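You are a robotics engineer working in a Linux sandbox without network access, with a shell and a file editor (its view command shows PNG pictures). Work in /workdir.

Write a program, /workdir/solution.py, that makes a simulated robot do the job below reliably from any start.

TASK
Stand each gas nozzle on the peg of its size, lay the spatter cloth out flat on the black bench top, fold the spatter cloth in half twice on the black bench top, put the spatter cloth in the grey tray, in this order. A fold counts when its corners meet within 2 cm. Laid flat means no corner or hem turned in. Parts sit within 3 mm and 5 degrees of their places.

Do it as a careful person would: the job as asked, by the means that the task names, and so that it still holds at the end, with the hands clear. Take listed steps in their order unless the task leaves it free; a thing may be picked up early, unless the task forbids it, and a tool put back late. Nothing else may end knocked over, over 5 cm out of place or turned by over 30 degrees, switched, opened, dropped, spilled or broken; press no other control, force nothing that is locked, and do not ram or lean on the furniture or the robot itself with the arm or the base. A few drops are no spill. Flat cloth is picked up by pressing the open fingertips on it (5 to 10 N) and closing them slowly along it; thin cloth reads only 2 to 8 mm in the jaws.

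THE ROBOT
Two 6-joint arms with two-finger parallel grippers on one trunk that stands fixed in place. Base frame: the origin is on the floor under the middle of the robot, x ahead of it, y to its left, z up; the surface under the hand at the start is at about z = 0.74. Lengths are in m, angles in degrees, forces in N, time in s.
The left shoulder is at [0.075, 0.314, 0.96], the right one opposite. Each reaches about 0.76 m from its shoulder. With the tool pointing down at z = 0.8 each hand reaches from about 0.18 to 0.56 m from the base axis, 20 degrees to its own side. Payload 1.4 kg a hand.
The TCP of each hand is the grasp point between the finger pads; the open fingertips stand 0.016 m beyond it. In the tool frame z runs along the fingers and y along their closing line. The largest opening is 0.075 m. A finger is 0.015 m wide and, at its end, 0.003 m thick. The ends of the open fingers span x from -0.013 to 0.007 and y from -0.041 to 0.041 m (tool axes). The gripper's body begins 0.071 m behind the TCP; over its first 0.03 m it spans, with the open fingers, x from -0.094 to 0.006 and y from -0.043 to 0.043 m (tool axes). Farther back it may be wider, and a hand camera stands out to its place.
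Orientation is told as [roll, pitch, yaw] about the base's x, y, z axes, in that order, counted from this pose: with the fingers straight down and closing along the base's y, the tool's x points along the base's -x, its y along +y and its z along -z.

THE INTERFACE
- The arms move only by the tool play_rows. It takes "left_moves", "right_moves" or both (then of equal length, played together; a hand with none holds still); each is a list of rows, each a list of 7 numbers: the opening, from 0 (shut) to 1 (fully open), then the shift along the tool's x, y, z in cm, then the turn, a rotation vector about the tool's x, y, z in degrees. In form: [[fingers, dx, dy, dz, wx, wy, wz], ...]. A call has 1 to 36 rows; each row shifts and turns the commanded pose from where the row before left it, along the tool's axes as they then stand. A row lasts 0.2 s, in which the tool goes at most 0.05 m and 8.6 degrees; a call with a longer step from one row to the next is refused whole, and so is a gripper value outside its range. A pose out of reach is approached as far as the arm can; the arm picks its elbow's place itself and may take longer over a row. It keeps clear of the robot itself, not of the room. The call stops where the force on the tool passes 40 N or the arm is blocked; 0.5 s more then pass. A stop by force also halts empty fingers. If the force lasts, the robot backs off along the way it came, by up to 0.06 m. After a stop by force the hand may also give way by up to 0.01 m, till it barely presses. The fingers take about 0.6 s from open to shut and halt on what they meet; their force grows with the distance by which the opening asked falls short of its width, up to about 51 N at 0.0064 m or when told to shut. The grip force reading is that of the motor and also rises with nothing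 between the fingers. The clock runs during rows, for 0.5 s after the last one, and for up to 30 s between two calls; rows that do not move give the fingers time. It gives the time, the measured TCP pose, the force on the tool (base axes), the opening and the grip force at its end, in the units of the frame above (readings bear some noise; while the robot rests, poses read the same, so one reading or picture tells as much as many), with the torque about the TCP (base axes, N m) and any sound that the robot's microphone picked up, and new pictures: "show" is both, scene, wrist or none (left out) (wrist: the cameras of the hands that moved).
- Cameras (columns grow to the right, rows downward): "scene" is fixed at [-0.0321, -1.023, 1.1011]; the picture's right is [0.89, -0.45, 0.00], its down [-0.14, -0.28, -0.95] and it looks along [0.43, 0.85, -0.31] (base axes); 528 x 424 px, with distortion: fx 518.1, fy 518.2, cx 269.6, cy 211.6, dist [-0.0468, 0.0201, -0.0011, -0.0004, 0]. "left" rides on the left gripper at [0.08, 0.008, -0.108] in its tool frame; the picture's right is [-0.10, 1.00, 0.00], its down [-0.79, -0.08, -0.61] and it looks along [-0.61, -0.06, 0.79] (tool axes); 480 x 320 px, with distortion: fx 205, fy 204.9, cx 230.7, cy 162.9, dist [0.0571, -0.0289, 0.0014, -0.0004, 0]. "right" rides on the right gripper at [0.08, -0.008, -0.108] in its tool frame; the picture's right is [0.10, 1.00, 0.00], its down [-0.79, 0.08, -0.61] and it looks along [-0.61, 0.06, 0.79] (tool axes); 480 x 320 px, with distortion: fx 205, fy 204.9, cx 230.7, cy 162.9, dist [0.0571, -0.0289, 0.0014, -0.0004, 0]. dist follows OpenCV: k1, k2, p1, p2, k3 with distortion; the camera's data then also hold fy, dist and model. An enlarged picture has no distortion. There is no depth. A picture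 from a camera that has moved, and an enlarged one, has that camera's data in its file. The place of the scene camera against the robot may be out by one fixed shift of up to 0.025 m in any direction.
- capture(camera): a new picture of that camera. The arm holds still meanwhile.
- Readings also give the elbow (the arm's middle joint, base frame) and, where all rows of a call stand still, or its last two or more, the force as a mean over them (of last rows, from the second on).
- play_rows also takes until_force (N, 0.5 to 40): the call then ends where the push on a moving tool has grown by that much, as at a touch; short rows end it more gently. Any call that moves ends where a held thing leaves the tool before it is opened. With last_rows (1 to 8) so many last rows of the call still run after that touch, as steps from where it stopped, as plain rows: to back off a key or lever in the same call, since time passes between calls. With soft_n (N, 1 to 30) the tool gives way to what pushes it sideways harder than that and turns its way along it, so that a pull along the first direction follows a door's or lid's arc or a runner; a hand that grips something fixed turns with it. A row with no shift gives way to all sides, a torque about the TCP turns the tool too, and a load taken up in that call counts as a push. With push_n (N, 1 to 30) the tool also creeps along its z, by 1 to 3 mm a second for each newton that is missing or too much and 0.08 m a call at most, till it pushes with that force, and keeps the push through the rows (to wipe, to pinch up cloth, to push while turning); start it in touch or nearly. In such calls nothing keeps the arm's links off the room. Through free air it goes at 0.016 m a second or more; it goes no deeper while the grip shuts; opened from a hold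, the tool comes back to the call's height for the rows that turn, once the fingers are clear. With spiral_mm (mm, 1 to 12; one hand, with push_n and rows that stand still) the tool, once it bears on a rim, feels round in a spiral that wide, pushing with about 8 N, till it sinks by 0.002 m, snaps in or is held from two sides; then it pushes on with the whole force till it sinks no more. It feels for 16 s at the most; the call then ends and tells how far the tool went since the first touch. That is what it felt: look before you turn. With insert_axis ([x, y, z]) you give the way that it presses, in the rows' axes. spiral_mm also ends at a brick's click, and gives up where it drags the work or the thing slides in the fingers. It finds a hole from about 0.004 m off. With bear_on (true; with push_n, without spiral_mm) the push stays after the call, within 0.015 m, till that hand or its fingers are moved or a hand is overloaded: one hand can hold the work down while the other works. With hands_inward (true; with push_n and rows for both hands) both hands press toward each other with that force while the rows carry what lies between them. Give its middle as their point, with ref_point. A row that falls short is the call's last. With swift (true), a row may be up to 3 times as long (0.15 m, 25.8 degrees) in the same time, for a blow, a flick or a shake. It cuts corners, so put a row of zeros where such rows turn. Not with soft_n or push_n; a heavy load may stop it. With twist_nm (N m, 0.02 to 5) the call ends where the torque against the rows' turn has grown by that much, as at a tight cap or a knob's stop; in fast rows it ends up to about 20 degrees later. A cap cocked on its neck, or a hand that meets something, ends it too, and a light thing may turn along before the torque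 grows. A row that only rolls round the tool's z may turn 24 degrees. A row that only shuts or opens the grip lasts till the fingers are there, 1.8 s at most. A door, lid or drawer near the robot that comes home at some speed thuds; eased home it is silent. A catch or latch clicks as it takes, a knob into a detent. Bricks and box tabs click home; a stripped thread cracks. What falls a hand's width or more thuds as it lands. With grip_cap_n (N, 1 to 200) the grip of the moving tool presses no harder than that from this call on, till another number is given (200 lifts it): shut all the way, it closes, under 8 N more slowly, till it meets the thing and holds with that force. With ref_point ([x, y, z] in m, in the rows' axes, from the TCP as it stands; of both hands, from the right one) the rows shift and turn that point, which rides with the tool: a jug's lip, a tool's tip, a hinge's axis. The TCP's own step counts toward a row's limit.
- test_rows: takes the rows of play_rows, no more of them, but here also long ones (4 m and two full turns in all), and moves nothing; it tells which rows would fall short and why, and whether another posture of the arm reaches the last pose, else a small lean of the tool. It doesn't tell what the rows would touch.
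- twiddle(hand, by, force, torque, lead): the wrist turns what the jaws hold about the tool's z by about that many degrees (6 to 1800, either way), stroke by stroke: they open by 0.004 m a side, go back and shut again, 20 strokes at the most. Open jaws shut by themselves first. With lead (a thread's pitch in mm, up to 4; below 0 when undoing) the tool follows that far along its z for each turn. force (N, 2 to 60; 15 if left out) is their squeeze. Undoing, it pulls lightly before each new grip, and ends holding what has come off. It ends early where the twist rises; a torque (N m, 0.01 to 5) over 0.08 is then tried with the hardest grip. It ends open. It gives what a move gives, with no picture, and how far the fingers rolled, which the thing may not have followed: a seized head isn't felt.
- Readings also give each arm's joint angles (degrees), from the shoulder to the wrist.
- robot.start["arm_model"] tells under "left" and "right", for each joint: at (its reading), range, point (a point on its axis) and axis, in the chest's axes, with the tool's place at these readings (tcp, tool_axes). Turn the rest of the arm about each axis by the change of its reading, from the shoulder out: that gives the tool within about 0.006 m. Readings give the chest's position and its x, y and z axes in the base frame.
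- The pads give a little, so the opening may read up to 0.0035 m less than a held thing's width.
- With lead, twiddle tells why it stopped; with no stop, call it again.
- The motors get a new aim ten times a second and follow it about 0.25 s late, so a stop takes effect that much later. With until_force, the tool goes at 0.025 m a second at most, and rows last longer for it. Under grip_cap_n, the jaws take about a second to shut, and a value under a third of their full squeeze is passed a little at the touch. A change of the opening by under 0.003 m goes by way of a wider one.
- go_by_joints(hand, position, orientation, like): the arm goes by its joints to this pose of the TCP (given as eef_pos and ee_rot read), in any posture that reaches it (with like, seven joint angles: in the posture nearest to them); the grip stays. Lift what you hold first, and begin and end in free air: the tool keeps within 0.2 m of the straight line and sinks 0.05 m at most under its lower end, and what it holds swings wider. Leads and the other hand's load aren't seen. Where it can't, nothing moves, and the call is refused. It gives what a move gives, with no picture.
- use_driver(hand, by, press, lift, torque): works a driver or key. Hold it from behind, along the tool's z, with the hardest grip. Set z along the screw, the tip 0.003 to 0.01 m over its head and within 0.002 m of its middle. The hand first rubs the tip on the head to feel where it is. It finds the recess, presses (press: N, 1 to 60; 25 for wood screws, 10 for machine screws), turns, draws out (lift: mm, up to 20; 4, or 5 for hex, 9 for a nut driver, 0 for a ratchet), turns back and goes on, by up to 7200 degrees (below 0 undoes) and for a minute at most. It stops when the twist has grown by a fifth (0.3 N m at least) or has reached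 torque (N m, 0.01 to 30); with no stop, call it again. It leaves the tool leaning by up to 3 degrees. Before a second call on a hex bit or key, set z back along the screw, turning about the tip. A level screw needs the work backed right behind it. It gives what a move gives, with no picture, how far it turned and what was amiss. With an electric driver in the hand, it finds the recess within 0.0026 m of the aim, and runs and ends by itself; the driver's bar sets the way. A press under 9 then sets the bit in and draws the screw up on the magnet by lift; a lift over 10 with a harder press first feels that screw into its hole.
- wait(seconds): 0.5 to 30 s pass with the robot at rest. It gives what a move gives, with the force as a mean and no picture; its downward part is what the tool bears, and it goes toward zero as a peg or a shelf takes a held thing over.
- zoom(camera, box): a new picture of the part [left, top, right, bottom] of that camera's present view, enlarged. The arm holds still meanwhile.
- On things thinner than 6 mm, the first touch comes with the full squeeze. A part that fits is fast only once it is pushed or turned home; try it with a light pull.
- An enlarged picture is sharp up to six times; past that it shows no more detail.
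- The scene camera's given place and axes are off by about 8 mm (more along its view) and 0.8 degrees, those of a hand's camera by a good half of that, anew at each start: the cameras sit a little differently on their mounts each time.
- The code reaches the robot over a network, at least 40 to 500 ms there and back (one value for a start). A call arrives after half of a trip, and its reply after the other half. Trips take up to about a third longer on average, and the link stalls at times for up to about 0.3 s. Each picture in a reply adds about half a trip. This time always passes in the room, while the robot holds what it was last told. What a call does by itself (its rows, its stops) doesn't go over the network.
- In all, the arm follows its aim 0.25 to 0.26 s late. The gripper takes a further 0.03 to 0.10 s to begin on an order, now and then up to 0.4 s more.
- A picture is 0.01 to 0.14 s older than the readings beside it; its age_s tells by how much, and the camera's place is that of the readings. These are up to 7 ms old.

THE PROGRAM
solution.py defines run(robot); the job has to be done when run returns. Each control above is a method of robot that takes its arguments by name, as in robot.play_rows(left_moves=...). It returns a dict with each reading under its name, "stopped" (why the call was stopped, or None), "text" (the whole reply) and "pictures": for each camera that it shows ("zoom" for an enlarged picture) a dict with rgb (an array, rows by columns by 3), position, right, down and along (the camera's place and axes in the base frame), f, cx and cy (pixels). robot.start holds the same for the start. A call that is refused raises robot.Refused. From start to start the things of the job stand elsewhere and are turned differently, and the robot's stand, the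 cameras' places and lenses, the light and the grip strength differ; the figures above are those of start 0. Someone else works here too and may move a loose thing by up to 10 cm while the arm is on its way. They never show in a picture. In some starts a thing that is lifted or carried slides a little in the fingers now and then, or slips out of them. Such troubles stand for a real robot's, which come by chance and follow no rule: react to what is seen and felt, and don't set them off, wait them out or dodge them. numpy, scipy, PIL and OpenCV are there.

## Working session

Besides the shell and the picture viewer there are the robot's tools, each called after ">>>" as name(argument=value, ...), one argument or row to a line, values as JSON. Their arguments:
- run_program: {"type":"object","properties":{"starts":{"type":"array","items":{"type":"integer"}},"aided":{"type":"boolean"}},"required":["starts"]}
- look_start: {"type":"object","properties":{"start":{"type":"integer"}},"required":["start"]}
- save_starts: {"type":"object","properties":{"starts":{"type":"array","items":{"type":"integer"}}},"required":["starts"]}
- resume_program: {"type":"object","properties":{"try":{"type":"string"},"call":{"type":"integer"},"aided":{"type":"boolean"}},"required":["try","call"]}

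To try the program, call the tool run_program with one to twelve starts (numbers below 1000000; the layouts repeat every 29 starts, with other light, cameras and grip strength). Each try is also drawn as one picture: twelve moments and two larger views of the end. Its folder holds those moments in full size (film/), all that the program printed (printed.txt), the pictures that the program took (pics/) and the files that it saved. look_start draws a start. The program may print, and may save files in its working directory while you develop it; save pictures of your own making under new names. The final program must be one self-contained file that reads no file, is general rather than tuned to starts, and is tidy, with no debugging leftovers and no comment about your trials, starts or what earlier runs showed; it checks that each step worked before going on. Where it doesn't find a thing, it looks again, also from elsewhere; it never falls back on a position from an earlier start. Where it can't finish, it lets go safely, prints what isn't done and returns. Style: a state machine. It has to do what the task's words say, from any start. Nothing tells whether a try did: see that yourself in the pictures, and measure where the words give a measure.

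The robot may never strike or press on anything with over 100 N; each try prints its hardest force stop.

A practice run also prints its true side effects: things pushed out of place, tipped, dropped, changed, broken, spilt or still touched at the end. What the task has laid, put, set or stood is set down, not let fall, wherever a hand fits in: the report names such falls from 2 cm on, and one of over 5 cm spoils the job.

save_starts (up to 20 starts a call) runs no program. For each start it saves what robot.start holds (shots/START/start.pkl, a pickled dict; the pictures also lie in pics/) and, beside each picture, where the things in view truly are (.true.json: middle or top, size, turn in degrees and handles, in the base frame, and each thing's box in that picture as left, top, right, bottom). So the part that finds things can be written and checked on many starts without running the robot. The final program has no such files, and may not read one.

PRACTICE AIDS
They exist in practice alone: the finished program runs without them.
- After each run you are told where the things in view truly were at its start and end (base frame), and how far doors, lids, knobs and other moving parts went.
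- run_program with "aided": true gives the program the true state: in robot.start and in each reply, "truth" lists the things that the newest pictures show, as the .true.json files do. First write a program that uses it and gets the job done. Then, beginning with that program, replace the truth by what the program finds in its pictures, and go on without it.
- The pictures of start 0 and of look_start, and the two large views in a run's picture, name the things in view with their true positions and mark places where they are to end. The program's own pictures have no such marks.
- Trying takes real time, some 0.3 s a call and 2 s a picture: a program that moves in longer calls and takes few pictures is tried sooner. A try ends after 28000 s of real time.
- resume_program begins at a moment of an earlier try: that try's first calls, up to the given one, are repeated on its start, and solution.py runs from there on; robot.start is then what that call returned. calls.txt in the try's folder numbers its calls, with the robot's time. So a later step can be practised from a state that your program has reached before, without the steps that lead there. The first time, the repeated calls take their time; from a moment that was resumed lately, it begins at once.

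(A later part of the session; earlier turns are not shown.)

```bash
cd /workdir; cat src/20_vision.py
```

```text
# ---------------------------------------------------------------- pictures

class View:
    """An undistorted picture with the place (p) and axes (R) of its camera."""

    def __init__(self, picture):
        self.f = float(picture['f'])
        self.centre = np.array([picture['cx'], picture['cy']], float)
        self.p = np.array(picture['position'], float)
        axes = np.array([picture['right'], picture['down'], picture['along']]).T
        self.R = Rotation.from_matrix(axes).as_matrix()
        self.rgb = np.ascontiguousarray(picture['rgb'])
        self.size = np.array(self.rgb.shape[1::-1])
        if 'dist' in picture:
            ideal = np.array([[self.f, 0, self.centre[0]], [0, self.f, self.centre[1]], [0, 0, 1]])
            real = ideal.copy()
            real[1, 1] = picture.get('fy', self.f)
            maps = cv2.initUndistortRectifyMap(real, np.array(picture['dist'], float), None, ideal,
                                               tuple(self.size), cv2.CV_32FC1)
            self.rgb = cv2.remap(self.rgb, *maps, cv2.INTER_CUBIC, borderMode=cv2.BORDER_REPLICATE)
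        red, green, blue = cv2.split(cv2.GaussianBlur(self.rgb.astype(np.float32), (0, 0), 0.8))
        warmth = (red - blue) / (red + blue + 20)
        self.light = np.log(red + green + blue + 30)
        grey = (np.abs(warmth) < 0.2) & (self.light < 6.1)
        self.warmth = warmth - (np.median(warmth[grey]) if grey.sum() > 2000 else 0.0)
        self.redness = (red - green) / (red + green + 20)
        self.hidden = np.zeros(self.light.shape, np.uint8)

    def local(self, points):
        return (np.atleast_2d(points) - self.p) @ self.R

    def flatten(self, local):
        return self.f * local[:, :2] / np.maximum(local[:, 2:], 1e-3) + self.centre

    def pixels(self, points):
        return self.flatten(self.local(points))

    def on_plane(self, pixels, z):
        pixels = np.atleast_2d(pixels)
        rays = np.c_[(pixels - self.centre) / self.f, np.ones(len(pixels))] @ self.R.T
        return self.p + rays * (z - self.p[2]) / np.minimum(rays[:, 2:], -1e-3)

    def shows(self, points, margin=2):
        pixels = self.pixels(points)
        inside = ((pixels >= margin) & (pixels < self.size - 1 - margin)).all(1)
        cells = pixels[inside].round().astype(int)
        inside[inside] = self.hidden[cells[:, 1], cells[:, 0]] == 0
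        return inside

    def hide(self, body):
        """Marks what a convex body covers."""
        ahead = body[self.local(body)[:, 2] > 0.005]
        if len(ahead) > 2:
            pixels = np.clip(self.pixels(ahead), -20000, 20000).round().astype(np.int32)
            cv2.fillConvexPoly(self.hidden, cv2.convexHull(pixels), 1)

    def pale(self):
        """How much lighter than the bench top each pixel is, and which ones have no colour."""
        plain = (np.abs(self.warmth) < 0.07) & (self.hidden == 0)
        bench = np.percentile(self.light[plain], 35) if plain.any() else np.inf
        return self.light - bench, plain

    def from_above(self, image, grid, z):
        """The image on a level plane, and where on that plane it is really seen."""
        points = grid.points(z)
        pixels = self.pixels(points).astype(np.float32).reshape(*grid.shape, 2)
        return (cv2.remap(image, pixels, None, cv2.INTER_LINEAR),
                self.shows(points).reshape(grid.shape))


class Grid:
    """A map of the bench: rows run along x, columns along y."""

    def __init__(self, low, high, step):
        self.low, self.step = np.array(low[:2], float), step
        self.shape = tuple(np.ceil((np.array(high[:2]) - self.low) / step).astype(int))

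    def points(self, z):
        cells = np.indices(self.shape).reshape(2, -1).T
        return np.c_[self.place(cells), np.full(len(cells), z)]

    def place(self, cells):
        return self.low + np.asarray(cells) * self.step

    def cell(self, places):
        return (np.asarray(places)[..., :2] - self.low) / self.step


def best_box(view, votes, grid, z, size, yaws):
    """Match, place and yaw of the level rectangle with the most votes inside and least around."""
    votes, seen = view.from_above(votes.astype(np.float32), grid, z)
    reach = int((length(size[:2]) / 2 + 0.03) / grid.step)
    offsets = np.stack(np.mgrid[-reach:reach + 1, -reach:reach + 1], -1) * grid.step
    matches = []
    for yaw in yaws:
        beyond = np.maximum(np.abs(offsets @ direction(yaw)) - size[0] / 2,
                            np.abs(offsets @ across(direction(yaw))) - size[1] / 2)
        inside, rim = beyond < 0, (beyond >= 0) & (beyond < 0.02)
        kernel = (inside / inside.sum() - rim / rim.sum()).astype(np.float32)
        match = cv2.filter2D(votes * seen, -1, kernel, borderType=cv2.BORDER_CONSTANT)
        matches.append((match.max(), grid.place(np.unravel_index(match.argmax(), grid.shape)), yaw))
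    return max(matches, key=lambda found: found[0])


def outline(view, vertices, R, t, gap):
    """Points along the outline of a convex body, with their outward normals in the picture."""
    local = vertices @ R.T + t
    ahead = local[:, 2] > 0.03
    if ahead.sum() < 3:
        return np.zeros((0, 3)), np.zeros((0, 2))
    vertices, local = vertices[ahead], local[ahead]
    pixels = view.flatten(local)
    first = cv2.convexHull(pixels.astype(np.float32), returnPoints=False).ravel()
    second = np.roll(first, -1)
    sides = pixels[second] - pixels[first]
    lengths = np.linalg.norm(sides, axis=1) + 1e-9
    ends = np.r_[0, np.cumsum(lengths)]
    along = np.arange(0, ends[-1], gap)
    side = np.searchsorted(ends, along, 'right') - 1
    share = (along - ends[side]) / lengths[side]
    near, far = local[first[side], 2], local[second[side], 2]
    share = (share * near / (share * near + (1 - share) * far))[:, None]
    points = vertices[first[side]] * (1 - share) + vertices[second[side]] * share
    return points, sides[side][:, ::-1] * [1, -1] / lengths[side, None]


def seek_edges(image, pixels, normals, reach, least):
    """The steepest fall of the image along each normal, and whether it is a real edge."""
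    steps = np.arange(-reach - 1, reach + 1.01, 0.5)
    line = pixels[:, None] + steps[None, :, None] * normals[:, None]
    values = map_coordinates(image, [line[..., 1], line[..., 0]], order=1, mode='nearest')
    fall = -2 * np.gradient(values, axis=1)
    best = np.argmax(fall[:, 2:-2] * (1 - 0.3 * (steps[2:-2] / reach) ** 2), axis=1) + 2
    before, peak, after = (fall[np.arange(len(best)), best + k] for k in (-1, 0, 1))
    fine = np.clip((before - after) / (2 * (before - 2 * peak + after) - 1e-9), -1, 1)
    return pixels + (steps[best] + fine / 2)[:, None] * normals, peak > least


def robust_steps(misfit, x, sigma, scale):
    """Gauss-Newton steps with a prior at zero; also gives the information in the data."""
    for _ in range(2):
        errors = misfit(x)
        slopes = np.array([(misfit(x + 1e-5 * e) - errors) / 1e-5 for e in np.eye(len(x))])
        weighted = slopes / (scale ** 2 + errors ** 2) / 8
        information = weighted @ slopes.T
        x = x - np.linalg.solve(information + np.diag(sigma ** -2.0),
                                weighted @ errors + x / sigma ** 2)
    return x, information


class Fit:
    """Pulls a model onto the edges of a picture.

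    parts: (vertices, image, least edge, gap in pixels, top of the usable outline) each;
    placing(x) gives the model's turn and shift in the camera's axes.
    """

    def __init__(self, view, parts, placing, sigma, reaches, x=None):
        sigma = np.array(sigma, float)
        self.x = np.zeros(len(sigma)) if x is None else x
        self.information = np.zeros((len(sigma),) * 2)
        self.hits, self.share, self.part_hits, self.spread = 0, 0.0, np.zeros(len(parts)), np.inf
        for reach in reaches:
            R, t = placing(self.x)
            found = [self.edges(view, part, R, t, reach) for part in parts]
            points, normals, edges, real = (np.concatenate(column) for column in zip(*found))
            if real.sum() < 6:
                return

            def misfit(x, use=real):
                R, t = placing(x)
                return ((view.flatten(points[use] @ R.T + t) - edges[use]) * normals[use]).sum(1)

            self.x, self.information = robust_steps(misfit, self.x, sigma, max(0.5, reach / 5))
        errors = np.abs(misfit(self.x, slice(None)))
        close = real & (errors < 0.7 + view.f / 1200)
        self.hits, self.share = int(close.sum()), float(close.mean())
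        self.spread = float(np.where(real, np.minimum(errors, reach), reach).mean())
        borders = np.cumsum([len(part[0]) for part in found])[:-1]
        self.part_hits = np.array([part.sum() for part in np.split(close, borders)])

    @staticmethod
    def edges(view, part, R, t, reach):
        vertices, image, least, gap, top = part
        points, normals = outline(view, vertices, R, t, gap)
        local = points @ R.T + t
        keep = view.shows(local @ view.R.T + view.p) & (points[:, 2] <= top)
        if not keep.any():
            return np.zeros((0, 3)), np.zeros((0, 2)), np.zeros((0, 2)), np.zeros(0, bool)
        edges, real = seek_edges(image, view.flatten(local[keep]), normals[keep], reach, least)
        return points[keep], normals[keep], edges, real


# ---------------------------------------------------------------- the fingers in the picture

def finger_outline(opening):
    """Points on the outline of both fingertips and the way it runs there (tool axes)."""
    corners = np.array([[0.0065, 0.0063, -0.008], [0.0065, 0.0023, 0.014], [0.0065, 0, 0.014],
                        [-0.005, 0, 0.014], [-0.0248, 0, -0.011]]) + [0, opening / 2, 0]
    points, ways = [], []
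    for side in (-1, 1):
        chain = corners * [1, side, 1]
        for start, end, count in zip(chain, chain[1:], (10, 3, 5, 8)):
            points += [start + (k + 0.5) / count * (end - start) for k in range(count)]
            ways += [(end - start) * side] * count
    return np.array(points), np.array(ways)


def finger_shift(view, light, R, t, opening):
    """How far the fingers lie from where the camera's nominal mount would put them."""
    points, ways = finger_outline(opening)

    def pixels(points):
        return view.flatten(points @ R.T + t)

    runs = pixels(points + 0.01 * ways) - pixels(points)
    normals = runs[:, ::-1] * [-1, 1] / np.linalg.norm(runs, axis=1)[:, None]
    down, right = np.gradient(light)
    trials = np.mgrid[-14:15, -14:15, -14:15:2].reshape(3, -1).T / 1000
    cells = pixels((points + trials[:, None]).reshape(-1, 3)).round().astype(int)
    columns, rows = cells.reshape(len(trials), -1, 2).transpose(2, 0, 1)
    rise = right[rows, columns] * normals[:, 0] + down[rows, columns] * normals[:, 1]
    shift = trials[np.clip(rise, -0.05, 0.12).sum(1).argmax()]
    for _ in range(3):
        edges, real = seek_edges(-light, pixels(points + shift), normals, 2, 0.02)

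        def misfit(x):
            return ((pixels(points + x) - edges) * normals).sum(1)[real]

        shift, _ = robust_steps(misfit, shift, np.full(3, 0.005), 0.2)
    return shift, (np.abs(misfit(shift)) < 0.6).sum() / len(points)


def gripper_bodies(opening):
    """Convex pieces that cover the fingers and the gripper's body (tool axes)."""
    lower = np.array([[0.007, 0, 0.016], [0.007, 0.003, 0.016], [-0.007, 0, 0.016],
                      [0.007, 0.008, -0.012], [-0.028, 0, -0.012], [-0.028, 0.004, -0.012]])
    upper = np.array([[0.008, 0, -0.06], [0.008, 0.029, -0.06], [-0.075, 0, -0.06],
                      [-0.075, 0.012, -0.06], [0.006, 0.022, -0.08], [-0.09, 0, -0.075]])
    pieces = [lower, np.vstack([lower[3:], [[0.007, 0, -0.012]], upper])]
    body = np.array([[x, y, z] for x in (-0.094, 0.008) for y in (-0.05, 0.05)
                     for z in (-0.068, -0.1)])
    return [(piece + [0, opening / 2, 0]) * [1, side, 1]
            for piece in pieces for side in (-1, 1)] + [body]


def gripper_points(opening):
    """Points all through the fingers, the gripper's body and its camera (tool axes)."""
    camera = np.array([[x, y, z] for x in (0.03, 0.105) for y in (-0.03, 0.03)
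                       for z in (-0.09, -0.135)])
    return np.vstack([np.linspace(body[:, None], body[None], 7).reshape(-1, 3)
                      for body in gripper_bodies(opening) + [camera]])


# ---------------------------------------------------------------- the peg strip

PLATE_BODY = np.array([[x, y, z] for x in np.linspace(-PLATE[0] / 2, PLATE[0] / 2, 36)
                       for y in (-PLATE[1] / 2, PLATE[1] / 2) for z in (0, PLATE[2])])
PEG_HEADS = [np.vstack([ring(size / 2000 - 0.00035, PLATE[2] + PEG_HEIGHT - 0.0019, x),
                        ring(size / 2000 - 0.00125, PLATE[2] + PEG_HEIGHT, x)])
             for size, x in PEG_X.items()]


class Strip:
    """Where the peg strip lies; its own x runs from the smallest peg to the largest."""

    def __init__(self, x, y, yaw):
        self.pose = np.array([x, y, yaw])
        self.p, self.R = np.array([x, y, BENCH]), turn(UP * yaw)

    def point(self, x, y=0.0, z=0.0):
        return self.p + self.R @ [x, y, z]

    def seat(self, size):
        return self.point(PEG_X[size], 0.0, PLATE[2])

    def space(self):
        """Points round the strip with the nozzles on it."""
        return np.array([self.point(x, y * wide, z) for x in np.linspace(-0.16, 0.16, 17)
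                         for y in (-1, 1) for wide, z in ((0.022, PLATE[2]), (0.014, 0.06))])

    def covers(self, point, margin=0.0):
        return bool((np.abs((point - self.p) @ self.R)[:2] < PLATE[:2] / 2 + margin).all())

    def fit(self, view, sigma, reaches, x=None):
        """Fits the correction of the camera's pose that puts the strip on its picture."""
        view = copy.copy(view)
        brown = cv2.dilate((view.warmth > 0.22).astype(np.uint8), np.ones((7, 7)))
        view.hidden = view.hidden | brown
        parts = [(PLATE_BODY, -view.warmth, 0.012, 8, 1.0)]
        parts += [(head, view.warmth, 0.012, 3, 1.0) for head in PEG_HEADS]

        def placing(x):
            back = (turn(x[3:]) @ view.R).T
            return back @ self.R, back @ (self.p - view.p - x[:3])

        return Fit(view, parts, placing, np.repeat(sigma, 3), reaches, x)

    def search(self, view, sigma):
        """Like fit, for a camera whose pose may be degrees out."""
        starts = [np.r_[0, 0, 0, x, y, 0] * sigma[1] for x in (-1, 0, 1) for y in (-1, 0, 1)]
        fits = [self.fit(view, sigma, (14, 9, 6, 4, 2), x) for x in starts]
        return max(fits, key=lambda fit: fit.hits)


def spot_strip(view):
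    """A rough place of the strip: the best match of a blue bar in the view from above."""
    grid = Grid(view.p[:2] - 0.55, view.p[:2] + 0.55, 0.005)
    blue = (view.warmth < -0.06) & (view.redness < -0.04) & (view.light > 5.0)
    votes = blue - 0.3 * (np.abs(view.warmth) < 0.06)
    match, place, yaw = best_box(view, votes, grid, BENCH + PLATE[2], PLATE, range(-90, 90, 6))
    return Strip(*place, np.radians(yaw)) if match > 0.3 else None


# ---------------------------------------------------------------- nozzles

def nozzle_radius(size):
    return size / 2000 + 0.0033


def nozzle_height(size):
    return 0.024 + 0.0009 * size


def nozzle_rings(size):
    """Foot, shoulder, neck and mouth of a nozzle, and the bore in its mouth."""
    radius, height = nozzle_radius(size), nozzle_height(size)
    neck = 0.48 * radius + 0.0015
    body = np.vstack([ring(radius - 0.0004, 0.0), ring(radius, 0.39 * height),
                      ring(neck, height - 0.003), ring(neck - 0.0009, height)])
    return body, ring(0.342 * radius, height)


class Nozzle:
    """A nozzle as fitted to a picture: the middle of its foot (p) and its axis."""

    def __init__(self, view, size, p, axis, sigma, reaches):
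        body, bore = nozzle_rings(size)
        parts = [(body, view.warmth, 0.02, 2.5, nozzle_height(size) - 0.0035)]
        if unit(view.p - p) @ axis > 0.25:
            parts.append((bore, -view.light, 0.06, 2.5, 1.0))
        axes = Rotation.align_vectors([axis], [UP])[0].as_matrix()
        middle = UP * nozzle_height(size) / 2
        centre = p + axes @ middle

        def placing(x):
            R = turn(x[3:]) @ axes
            return view.R.T @ R, view.R.T @ (centre + x[:3] - R @ middle - view.p)

        fit = Fit(view, parts, placing, sigma, reaches)
        self.size, self.axis = size, turn(fit.x[3:]) @ axis
        self.centre = centre + fit.x[:3]
        self.p = self.centre - self.axis * middle[2]
        self.share, self.hits, self.spread = fit.share, fit.hits, fit.spread

    @property
    def fits(self):
        return self.share > 0.55 and self.hits > 25


def brown_spots(view, z=BENCH):
    """Places where something of a nozzle's colour and bulk is seen."""
    brown = (view.warmth > 0.12) & (view.redness > 0.06) & (view.hidden == 0)
    brown = cv2.morphologyEx(brown.astype(np.uint8), cv2.MORPH_OPEN, np.ones((3, 3)))
    count, labels, boxes, middles = cv2.connectedComponentsWithStats(brown)
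    spots = []
    for k in range(1, count):
        place = view.on_plane(middles[k], z + 0.015)[0]
        area = boxes[k, 4] * (view.local(place)[0, 2] / view.f) ** 2
        if length(place - view.p) < 0.55 and 0.00006 < area < 0.0035:
            if np.median(view.light[labels == k]) < 5.9:
                spots.append(place)
    return spots


def standing_nozzle(view, place, z=BENCH, sizes=SIZES):
    """The best fit of an upright nozzle near this place."""
    reach = np.clip(0.007 * view.f / length(place - view.p), 4, 30)
    sigma = [0.01, 0.01, 0.001, 0.005, 0.005, 0.005]
    reaches = (reach, reach * 0.6, max(2.5, reach * 0.3), 2.5)
    return max((Nozzle(view, size, at(place, z), UP, sigma, reaches) for size in sizes),
               key=lambda nozzle: nozzle.hits * nozzle.share)
```

```bash
cd /workdir; cat src/25_cloth.py src/30_arm.py
```

```text
# ---------------------------------------------------------------- the bench and the tray

class Room:
    """A map of what stands in the way on the bench: pale things, the tray and the strip."""

    GRID = Grid((0.05, -0.85), (1.0, 0.95), 0.005)

    def __init__(self, strip):
        self.strip, self.tray = strip, None
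        self.pale, self.bare = np.zeros((2, *self.GRID.shape), bool)

    def add(self, view):
        lightness, plain = view.pale()
        lightness, seen = view.from_above(lightness, self.GRID, BENCH)
        plain = seen & (view.from_above(plain.astype(np.uint8), self.GRID, BENCH)[0] > 0)
        pale = (plain & (lightness > 0.5)).astype(np.uint8)
        things = np.zeros_like(pale)
        for contour in cv2.findContours(pale, cv2.RETR_EXTERNAL, cv2.CHAIN_APPROX_SIMPLE)[0]:
            if cv2.contourArea(contour) * self.GRID.step ** 2 > 0.003:
                cv2.fillConvexPoly(things, cv2.convexHull(contour), 1)
        self.pale |= things > 0
        self.bare |= plain & (things == 0) & (np.abs(lightness) < 0.3)

    def clearances(self, low_things=True):
        """A function that gives the distance of points from the things; negative inside."""
        taken = (self.pale & ~self.bare).astype(np.uint8)
        taken = cv2.morphologyEx(taken, cv2.MORPH_OPEN, np.ones((3, 3)))
        taken = cv2.morphologyEx(taken, cv2.MORPH_CLOSE, np.ones((15, 15)))
        boxes = [rectangle(self.strip.p, np.degrees(self.strip.pose[2]), *PLATE[:2])]
        boxes += [self.tray.corners] if self.tray else []
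        for box in boxes if low_things else []:
            cv2.fillConvexPoly(taken, self.GRID.cell(box)[:, ::-1].round().astype(np.int32), 1)
        distances = np.minimum(cv2.distanceTransform(1 - taken, cv2.DIST_L2, 5), 100)
        distances -= cv2.distanceTransform(taken, cv2.DIST_L2, 5)
        return lambda points: self.GRID.step * map_coordinates(
            distances, self.GRID.cell(points).T, order=1, mode='nearest')


class Tray:
    """The tray as a pale square; its way is the axis that points most to the right."""

    def __init__(self, view):
        lightness, plain = view.pale()
        votes = np.where(plain, np.clip(lightness * 4 - 0.8, -0.4, 1), 0)
        size, z = (TRAY_SIDE, TRAY_SIDE), BENCH + TRAY_HEIGHT
        grid = Grid(view.p[:2] - 0.6, view.p[:2] + 0.6, 0.008)
        _, place, yaw = best_box(view, votes, grid, z, size, range(-45, 45, 6))
        grid = Grid(place - 0.24, place + 0.24, 0.003)
        match, self.p, yaw = best_box(view, votes, grid, z, size, np.arange(-6, 7, 1.5) + yaw)
        self.yaw = wrapped(yaw, 90)
        self.way = -across(direction(self.yaw))
        self.corners = rectangle(self.p, self.yaw, *size)
        self.match, self.found = match, match > 0.6


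# ---------------------------------------------------------------- the cloth in the picture

def cloth_mask(view):
    orange = ((view.warmth > 0.14) & (view.redness > 0.28 * view.warmth)
              & (view.redness < 0.85 * view.warmth) & (view.hidden == 0))
    return cv2.morphologyEx(orange.astype(np.uint8), cv2.MORPH_OPEN, np.ones((3, 3)))


def cloth_patches(view, z):
    """The contours of all large pieces of cloth in the picture."""
    contours, _ = cv2.findContours(cloth_mask(view), cv2.RETR_EXTERNAL, cv2.CHAIN_APPROX_NONE)
    least = min(0.01 * view.hidden.size, (0.04 * view.f / (view.p[2] - z)) ** 2)
    return [contour[:, 0] for contour in contours if cv2.contourArea(contour) > least]


def cloth_edges(view, z=BENCH + 0.002):
    """Points of the cloth's outline that are really seen, on a level plane."""
    pixels = np.vstack(cloth_patches(view, z) + [np.zeros((0, 2), int)])
    margin = 2 * int(2 + view.f / 80) + 1
    blind = cv2.dilate(view.hidden, np.ones((margin, margin)))
    blind[:3] = blind[-3:] = blind[:, :3] = blind[:, -3:] = 1
    return view.on_plane(pixels[blind[pixels[:, 1], pixels[:, 0]] == 0], z)[:, :2]


def fitted_line(points, way):
    """A point on the line through the points, and its direction as near as may be to the way."""
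    line = cv2.fitLine(points.astype(np.float32), cv2.DIST_L1, 0, 1e-4, 1e-3).ravel().astype(float)
    return line[2:], line[:2] * np.sign(line[:2] @ way)


class Corner:
    """A corner of the cloth and the ways in which its two hems leave it."""

    def __init__(self, p, ways, blunt=0.0):
        self.p, self.ways, self.blunt = p, ways, blunt

    @property
    def angle(self):
        return float(np.degrees(np.arccos(np.clip(self.ways[0] @ self.ways[1], -1, 1))))

    def inside(self, first, second):
        """The place so far along the first hem and so far along the second."""
        return self.p + self.ways[0] * first + self.ways[1] * second

    def on_outline(self, edges, within=0.04, span=(0.006, 0.05)):
        """This corner as these outline points show it, or None."""
        near = edges[np.linalg.norm(edges - self.p, axis=1) < within + span[1]]
        if len(near) < 10:
            return None
        tip = near[np.argmin(near @ (self.ways[0] + self.ways[1]))]
        offsets = edges - tip
        distances = np.linalg.norm(offsets, axis=1)
        lines = []
        for way, other in (self.ways, self.ways[::-1]):
            hem = edges[(distances > span[0]) & (distances < span[1])
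                        & (offsets @ way > offsets @ other)]
            if len(hem) < 5 or np.ptp(hem @ way) < 0.012:
                return None
            lines.append(fitted_line(hem, way))
        corner = Corner(tip, [way for _, way in lines])
        if length(tip - self.p) > within or not 50 < corner.angle < 130:
            return None
        normals = np.array([across(way) for _, way in lines])
        crossing = np.linalg.solve(normals, [across(way) @ point for point, way in lines])
        corner.blunt = float(np.linalg.norm(near - crossing, axis=1).min())
        corner.p = crossing if corner.blunt < 0.006 else tip
        return corner

    def on_cloth(self, view, within=0.05):
        """This corner where it lies on top of other cloth, found by its hems' shadows, or None."""
        grid = Grid(self.p - 0.12, self.p + 0.12, 0.001)
        inner = cv2.erode(cloth_mask(view), np.ones((9, 9))).astype(np.float32)
        light, seen = view.from_above(view.light, grid, BENCH + 0.004)
        inner = view.from_above(inner, grid, BENCH + 0.004)[0] * seen
        around = (cv2.GaussianBlur(light * inner, (0, 0), 4)
                  / (cv2.GaussianBlur(inner, (0, 0), 4) + 1e-3))
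        dark = (around - cv2.GaussianBlur(light, (0, 0), 0.8)) * (inner > 0.99)
        dark = np.clip(dark / np.sqrt((dark ** 2).sum() / (inner.sum() + 1) + 1e-12), -1.0, 1.0)
        steps = np.arange(-within, within, grid.step)
        places = self.p + np.stack(np.meshgrid(steps, steps), -1).reshape(-1, 2)
        scores, ways = [], []
        for way in self.ways:
            trials = [direction(heading(way) + off) for off in range(-18, 19, 2)]
            lines = np.array([map_coordinates(
                dark, grid.cell(places[:, None] + np.linspace(0.002, 0.06, 30)[:, None] * trial).T,
                order=1).mean(0) for trial in trials])
            scores.append(lines.max(0))
            ways.append(np.array(trials)[lines.argmax(0)])
        best = np.argmax(np.sqrt(np.maximum(scores, 0)).sum(0))
        corner = Corner(places[best], [way[best] for way in ways])
        corner.score = [score[best] for score in scores]
        return corner if min(corner.score) > 0.2 else None


class Outline:
    """The cloth's outline on the bench, from views of one camera."""

    GRID = Grid((0.05, -0.85), (0.95, 0.6), 0.002)

    def __init__(self, views, z=BENCH + 0.002):
        cloth, seen = np.zeros((2, *self.GRID.shape), bool)
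        for view in views:
            mask = np.zeros_like(view.hidden)
            cv2.drawContours(mask, [patch[:, None] for patch in cloth_patches(view, z)], -1, 1, -1)
            mask, shown = view.from_above(mask, self.GRID, z)
            cloth |= shown & (mask > 0)
            seen |= shown
        _, labels, boxes, _ = cv2.connectedComponentsWithStats(
            cv2.dilate(cloth.astype(np.uint8), np.ones((25, 25))))
        self.found = len(boxes) > 1
        if not self.found:
            return
        cloth &= labels == 1 + boxes[1:, 4].argmax()
        points = self.GRID.place(np.argwhere(cloth)).astype(np.float32)
        self.hull = cv2.convexHull(points)[:, 0].astype(float)
        self.area = cv2.contourArea(self.hull.astype(np.float32))
        edges = np.vstack([cloth_edges(view, z) for view in views])
        low, high = self.hull.min(0) - 0.01, self.hull.max(0) + 0.01
        self.edges = edges[((edges > low) & (edges < high)).all(1)]
        blind = cv2.dilate((~seen).astype(np.uint8), np.ones((7, 7)))
        self.whole = not blind[tuple(self.GRID.cell(self.polygon()).round().astype(int).T)].any()

    def polygon(self):
        return cv2.approxPolyDP(self.hull.astype(np.float32), 0.012, True)[:, 0].astype(float)

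    def corners(self, yaw=0.0):
        """Near left, near right, far right and far left corner as seen along about this yaw."""
        middle, size, angle = cv2.minAreaRect(self.hull.astype(np.float32))
        quarters = round((yaw - angle) / 90)
        box = rectangle(middle, angle + 90 * quarters, *(size[::-1] if quarters % 2 else size))
        corners = []
        for k, (sideways, lengthways) in enumerate([(1, 3), (0, 2), (3, 1), (2, 0)]):
            guess = Corner(box[k], [unit(box[sideways] - box[k]), unit(box[lengthways] - box[k])])
            corner = guess.on_outline(self.edges, 0.07, (0.025, 0.09))
            if corner is None:
                guess.blunt = float(np.linalg.norm(self.hull - guess.p, axis=1).min())
            corners.append(corner or guess)
        return corners

    def long_hem(self):
        """The best square corner, and where the other end of its long hem lies if turned in."""
        polygon, options = self.polygon(), []
        for k, vertex in enumerate(polygon):
            ways = [unit(polygon[(k + step) % len(polygon)] - vertex) for step in (1, -1)]
            for guess in (Corner(vertex, ways), Corner(vertex, ways[::-1])):
                corner = guess.on_outline(self.edges, 0.03, (0.01, 0.14))
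                if corner is not None:
                    opposite = np.linalg.norm(self.hull - corner.inside(LONG, SHORT), axis=1).min()
                    options.append((abs(corner.angle - 90) / 200 + opposite, corner))
        if not options:
            return None
        free = min(options, key=lambda option: option[0])[1]
        inward = across(free.ways[0]) * np.sign(across(free.ways[0]) @ free.ways[1])
        along, deep = ((self.edges - free.p) @ way for way in (free.ways[0], inward))
        hem_end = along[np.abs(deep) < 0.01].max()
        crease = self.edges[(deep > 0.015) & (deep < 0.15) & (along > hem_end - 0.03)]
        if len(crease) < 5:
            return None
        origin, way = fitted_line(crease, inward)
        ways = [mirrored(hem, np.zeros(2), way) for hem in (-free.ways[0], inward)]
        return free, Corner(mirrored(free.inside(LONG, 0), origin, way), ways)


# ---------------------------------------------------------------- arms

class Chain:
    """The kinematics of one arm."""

    def __init__(self, model, chest):
        self.moving = [k for k, axis in enumerate(model['axis']) if length(axis) > 0.5]
        self.rest = np.radians(model['at'])[self.moving]
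        self.low, self.high = np.radians(model['range'])[self.moving].T
        self.points = np.array(model['point'])[self.moving] + chest
        self.axes = np.array([unit(model['axis'][k]) for k in self.moving])
        self.tcp = np.array(model['tcp']) + chest
        self.tool = Rotation.from_matrix(np.array(model['tool_axes']).T).as_matrix()
        self.shoulder = self.points[0]

    def forward(self, joints):
        R, t, axes, points = np.eye(3), np.zeros(3), [], []
        for axis, point, angle in zip(self.axes, self.points, joints - self.rest):
            axes.append(R @ axis)
            points.append(R @ point + t)
            step = turn(axis * angle)
            R, t = R @ step, t + R @ (point - step @ point)
        p = R @ self.tcp + t
        return p, R @ self.tool, np.vstack([np.cross(axes, p - np.array(points)).T, np.array(axes).T])

    def solve(self, p, R):
        """Joint angles for this pose and whether they reach it."""
        azimuth = heading(p - self.shoulder)
        swing = np.radians([azimuth, azimuth - heading(np.cross(R[:, 1], UP))])
        joints = np.radians([0.0, 30.0, 90.0, 50.0, 90.0, 0.0])
        joints[0] = swing[0] * self.axes[0, 2]
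        joints[5] = swing[1] * self.axes[0, 2]
        previous = np.inf
        for count in range(25):
            now, axes, jacobian = self.forward(joints)
            error = np.r_[p - now, 0.2 * cv2.Rodrigues(R @ axes.T)[0].ravel()]
            if length(error) < 5e-4 or (count > 5 and length(error) > 0.97 * previous):
                break
            previous = length(error)
            jacobian[3:] *= 0.2
            step = np.linalg.solve(jacobian.T @ jacobian + 2e-5 * np.eye(6), jacobian.T @ error)
            joints = np.clip(joints + step * min(1.0, 0.5 / np.abs(step).max()), self.low, self.high)
        return joints, length(error) < 5e-4


def tips_at(place, height, R):
    """The TCP pose that puts the fingertips this high over a place on the bench."""
    return at(place, BENCH + height) - R[:, 2] * TIP, R


def clear_of_stand(eye, place):
    """Whether the robot's stand leaves the view of this place on the bench free."""
    share = (STAND[1] - BENCH) / max(eye[2] - BENCH, 0.01)
    return place[0] + (eye[0] - place[0]) * share > STAND[0]


def rolling_axis(R):
    """The level axis about which a turn raises one fingertip against the other."""
    return unit(np.cross(R[:, 1], UP))


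def row_count(shift, swing, step):
    return int(max(1, np.ceil(length(shift) / step), np.ceil(np.degrees(length(swing)) / 7.5)))


class Arm:
    """One arm with its camera. Poses are the true ones, as far as they are known."""

    SIGMA = np.r_[[0.02] * 6, [0.004] * 3, [0.025] * 3, [0.001] * 3, [0.012] * 3]
    STIFFNESS = np.array([80.0, 80.0, 80.0, 10.0, 10.0, 10.0])  # of the joints, N m per radian

    def __init__(self, link, name):
        start = link.robot.start
        self.link, self.name = link, name
        self.side = 1 if name == 'left' else -1
        self.chain = Chain(link.model[name], np.array(start['chest position']))
        self.grip = min(1.0, self.width / FULL_OPENING)
        self.offsets = np.zeros(len(self.SIGMA))  # of the joints, in base axes, in tool axes
        self.shift = np.zeros(3)  # of the fingers against the camera
        self.roll = 0.0  # at which both fingertips last bore alike
        p, R = self.reading()
        self.lens = View(link.picture(name))
        self.mount_p, self.mount_R = R.T @ (self.lens.p - p), R.T @ self.lens.R

    def value(self, key):
        return self.link.reading[f'{self.name}_{key}']

    @property
    def width(self):
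        return self.value('gripper_width')

    def reading(self):
        return np.array(self.value('eef_pos')), from_angles(*self.value('ee_rot'))

    def joints(self):
        return np.radians(self.value('joint angles'))[self.chain.moving]

    def error_basis(self, joints):
        _, R, jacobian = self.chain.forward(joints)
        return np.hstack([jacobian, np.eye(6), np.kron(np.eye(2), R)])

    def pose(self):
        p, R = self.reading()
        error = self.error_basis(self.joints()) @ self.offsets
        return p + error[:3], turn(error[3:]) @ R

    def as_read(self, p, R):
        error = self.error_basis(self.chain.solve(p, R)[0]) @ self.offsets
        return p - error[:3], turn(-error[3:]) @ R

    def reaches(self, p, R):
        """Whether the pose lies in reach with some room to every limit."""
        chain = self.chain
        joints, solved = chain.solve(np.asarray(p, float), R)
        if solved:
            joints, solved = chain.solve(*self.as_read(p, R))
        room = np.minimum(joints - chain.low, chain.high - joints).min()
        return solved and room > np.radians(4) and joints[2] > np.radians(36)

    def tips(self):
        p, R = self.pose()
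        return p + R[:, 2] * TIP

    def camera(self):
        p, R = self.pose()
        return p + R @ (self.mount_p - self.shift)

    def yielding(self, force):
        """The change of the command that makes the tool press down where it stands."""
        jacobian = self.chain.forward(self.joints())[2]
        return -force * (jacobian / self.STIFFNESS) @ jacobian[2]

    def tip_moment(self):
        """The torque that tells which fingertip bears more."""
        R = self.pose()[1]
        moment = np.array(self.value('moment')) - np.cross(R[:, 2] * TIP, self.value('ft_force'))
        return float(moment @ rolling_axis(R))

    def rows(self, path, step=0.04, counts=None):
        """Rows through the poses (p, R, grip) of a path; counts fixes the rows of each leg."""
        rows, (p, R) = [], self.reading()
        for leg, (goal_p, goal_R, grip) in enumerate(path):
            goal_p, goal_R = self.as_read(np.asarray(goal_p, float), goal_R)
            swing = turn_vector(R.T @ goal_R)
            number = counts[leg] if counts else row_count(goal_p - p, swing, step)
            for k in range(number):
                shift = (R @ turn(swing * k / number)).T @ (goal_p - p) * 100 / number
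                rows.append([grip, *shift, *np.degrees(swing / number)])
            p, R = goal_p, goal_R
        return rows

    def play(self, rows, **options):
        return self.link.play({self: rows}, **options)

    def move(self, p, R=None, grip=None, step=0.04, within=0.012, tries=3):
        """Goes straight to a pose, and on until it is there; tells whether it got there."""
        R = self.pose()[1] if R is None else R
        grip = self.grip if grip is None else grip
        for _ in range(tries):
            self.play(self.rows([(p, R, grip)], step))
            now_p, now_R = self.pose()
            if length(now_p - p) < within and length(turn_vector(now_R.T @ R)) < 0.02 + 3 * within:
                return True
        return False

    def travel(self, p, R, grip=None, height=0.87):
        """Goes to a pose in free air, by way of a safe height."""
        grip = self.grip if grip is None else grip
        now_p, now_R = self.pose()
        path = []
        if now_p[2] < height - 0.015:
            path.append((at(now_p, height), now_R, self.grip))
        if now_p[0] < 0.27 and abs(now_p[1]) < 0.3 and length((p - now_p)[:2]) > 0.1:
            path.append(([0.29, now_p[1], max(height, now_p[2])], now_R, self.grip))
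        start_yaw, end_yaw = (heading(np.cross(axes[:, 1], UP)) for axes in (now_R, R))
        if abs(start_yaw - end_yaw) > 120:
            middle = at((now_p + p) / 2, max(height, (now_p[2] + p[2]) / 2))
            path.append((middle, pointing((start_yaw + end_yaw) / 2, 10), grip))
        if p[2] < height - 0.015:
            path.append((at(p, height), R, grip))
        self.play(self.rows(path + [(p, R, grip)], 0.045))
        return length(self.pose()[0] - p) < 0.012 or self.move(p, R, grip, tries=2)

    def set_grip(self, opening, **options):
        return self.play([[opening / FULL_OPENING, 0, 0, 0, 0, 0, 0]], **options)

    def park(self):
        place = at(self.chain.shoulder + [0.17, 0.15 * self.side, 0], 0.96)
        if length(self.pose()[0] - place) > 0.03:
            self.travel(place, pointing(25 * self.side), 1.0, height=0.9)

    def leaning(self, p, R, lean):
        """The axes R leant away from the shoulder, which lengthens the reach."""
        outward = unit(at(p - self.chain.shoulder, 0))
        return turn(np.cross(outward, UP) * np.radians(lean)) @ R

    def viewpoint(self, target, distance, yaw, lowest=0.86):
        """A pose in reach from which the camera sees the target above the fingers."""
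        sight = self.mount_p + self.mount_R @ unit([0.0, -0.42, 1.0]) * distance
        options = [(lean, off) for lean in (0, 8, 16, 24, 32, 40, 48, -10)
                   for off in (0, 15, -15, 30, -30, 50, -50)]
        for lean, off in sorted(options, key=lambda o: abs(o[0]) + 0.6 * abs(o[1])):
            R = self.leaning(target, pointing(yaw + off), lean)
            p = target - R @ sight
            p = at(p, max(p[2], lowest))
            if self.reaches(p, R):
                return p, R
        return None

    def look_at(self, target, distance, yaw):
        pose = self.viewpoint(target, distance, yaw)
        if pose is None:
            return None
        self.travel(*pose, grip=1.0)
        return self.look()

    def tilted(self, place, yaw, least=0):
        """The least tilted axes with a level closing line that reach the place on the bench."""
        for tilt in range(least, 46, 5):
            R = pointing(yaw, tilt)
            if all(self.reaches(*tips_at(place, height, R)) for height in (0.0, 0.08)):
                return R
        raise Trouble(f'the {self.name} hand does not reach the cloth')

    def stretched(self, place, height, R):
        """The pose with the fingertips over the place, leant as far as the reach asks."""
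        for lean in range(0, 81, 4):
            pose = tips_at(place, height, self.leaning(at(place, 0), R, lean))
            if self.reaches(*pose):
                return pose
        raise Trouble(f'the {self.name} hand does not reach far enough')

    def look_from(self, p, yaw, grip=1.0):
        self.travel(*self.stretched(p, p[2] - BENCH - TIP, pointing(yaw)), grip=grip)
        return self.look()

    def look(self, around=None, margin=0.0):
        """A picture, enlarged to the given points if there are any."""
        box = None
        if around is not None:
            lens = copy.copy(self.lens)
            lens.p, lens.R = self.camera(), self.pose()[1] @ self.mount_R
            pixels = np.clip(lens.pixels(around), 0, lens.size)
            pad = 2 * margin * lens.f / max(0.08, lens.local(around)[:, 2].mean())
            size = lens.size * np.clip(((np.ptp(pixels, axis=0) + pad) / lens.size).max(), 0.2, 0.9)
            corner = np.clip((pixels.min(0) + pixels.max(0) - size) / 2, 0, lens.size - size)
            box = [int(value) for value in (*corner, *(corner + size))]
        view = View(self.link.picture(self.name, box))
        view.read_R = view.R @ self.mount_R.T
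        view.read_p = view.p - view.read_R @ self.mount_p
        view.arm, view.basis, view.opening = self, self.error_basis(self.joints()), self.width
        return self.placed(view)

    def placed(self, view):
        """The view with its camera where it is now believed to have been."""
        error = view.basis @ self.offsets
        view.tool_p, view.tool_R = view.read_p + error[:3], turn(error[3:]) @ view.read_R
        view.p = view.tool_p + view.tool_R @ (self.mount_p - self.shift)
        view.R = view.tool_R @ self.mount_R
        view.hidden = np.zeros_like(view.hidden)
        for body in gripper_bodies(view.opening):
            view.hide(body @ view.tool_R.T + view.tool_p)
        return view

    def find_fingers(self, views):
        """Measures how the camera sits on its mount from views with the fingers open."""
        light = np.mean([view.light for view in views], axis=0)
        shift, share = finger_shift(views[0], light, self.mount_R.T, -self.mount_R.T @ self.mount_p,
                                    views[0].opening)
        if share > 0.6:
            self.shift = shift
        return share > 0.6


class Link:
    """The calls to the robot and its latest readings."""

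    def __init__(self, robot):
        self.robot, self.reading = robot, robot.start
        self.model = robot.start['arm_model']

    def picture(self, camera, box=None):
        if box is None:
            return self.robot.capture(camera=camera)['pictures'][camera]
        return self.robot.zoom(camera=camera, box=box)['pictures']['zoom']

    def play(self, moves, **options):
        """Plays the rows of one or both arms; tells why they were stopped, if they were."""
        for first in range(0, len(next(iter(moves.values()))), 36):
            part = {arm: [[float(value) for value in row] for row in rows[first:first + 36]]
                    for arm, rows in moves.items()}
            self.reading = self.robot.play_rows(
                **{f'{arm.name}_moves': rows for arm, rows in part.items()}, **options)
            for arm, rows in part.items():
                arm.grip = rows[-1][0]
            if self.reading['stopped']:
                return self.reading['stopped']
        return None

    def wait(self, seconds):
        self.reading = self.robot.wait(seconds=seconds)


class Calibration:
    """Estimates the strip's place and both arms' offsets from all views of the strip."""

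    LOOSENESS = np.diag(np.r_[[0.0012] * 3, [0.004] * 3] ** 2)

    def __init__(self, arms, strip):
        self.arms, self.first, self.strip = arms, strip, strip
        self.equations = []

    def add(self, view, fit):
        self.add_all([(view, fit)])

    def add_all(self, sightings):
        """Takes in fits of the strip to views that their arms have just placed."""
        self.equations += [self.equation(view, fit) for view, fit in sightings]
        sigma = np.r_[Arm.SIGMA, Arm.SIGMA, 0.05, 0.05, 0.2]
        matrix = np.diag(sigma ** -2) + sum(a.T @ w @ a for a, w, _ in self.equations)
        state = np.linalg.solve(matrix, sum(a.T @ w @ b for a, w, b in self.equations))
        for arm, offsets in zip(self.arms, state[:-3].reshape(2, -1)):
            arm.offsets = offsets
        self.strip = Strip(*(self.first.pose + state[-3:]))

    def equation(self, view, fit):
        arm, count = view.arm, len(Arm.SIGMA)
        to_tool = lever(view.tool_p - view.p)
        from_tool = np.linalg.inv(to_tool)
        information = from_tool.T @ fit.information @ from_tool
        information = np.linalg.solve(np.eye(6) + information @ self.LOOSENESS, information)
        sliding = lever(view.tool_p - self.strip.p)[:, [0, 1, 5]]
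        row = np.zeros((6, 2 * count + 3))
        row[:, count * self.arms.index(arm):][:, :count] = view.basis
        row[:, -3:] = -sliding
        seen = (to_tool @ fit.x + view.basis @ arm.offsets
                - sliding @ (self.strip.pose - self.first.pose))
        return row, information, seen
```

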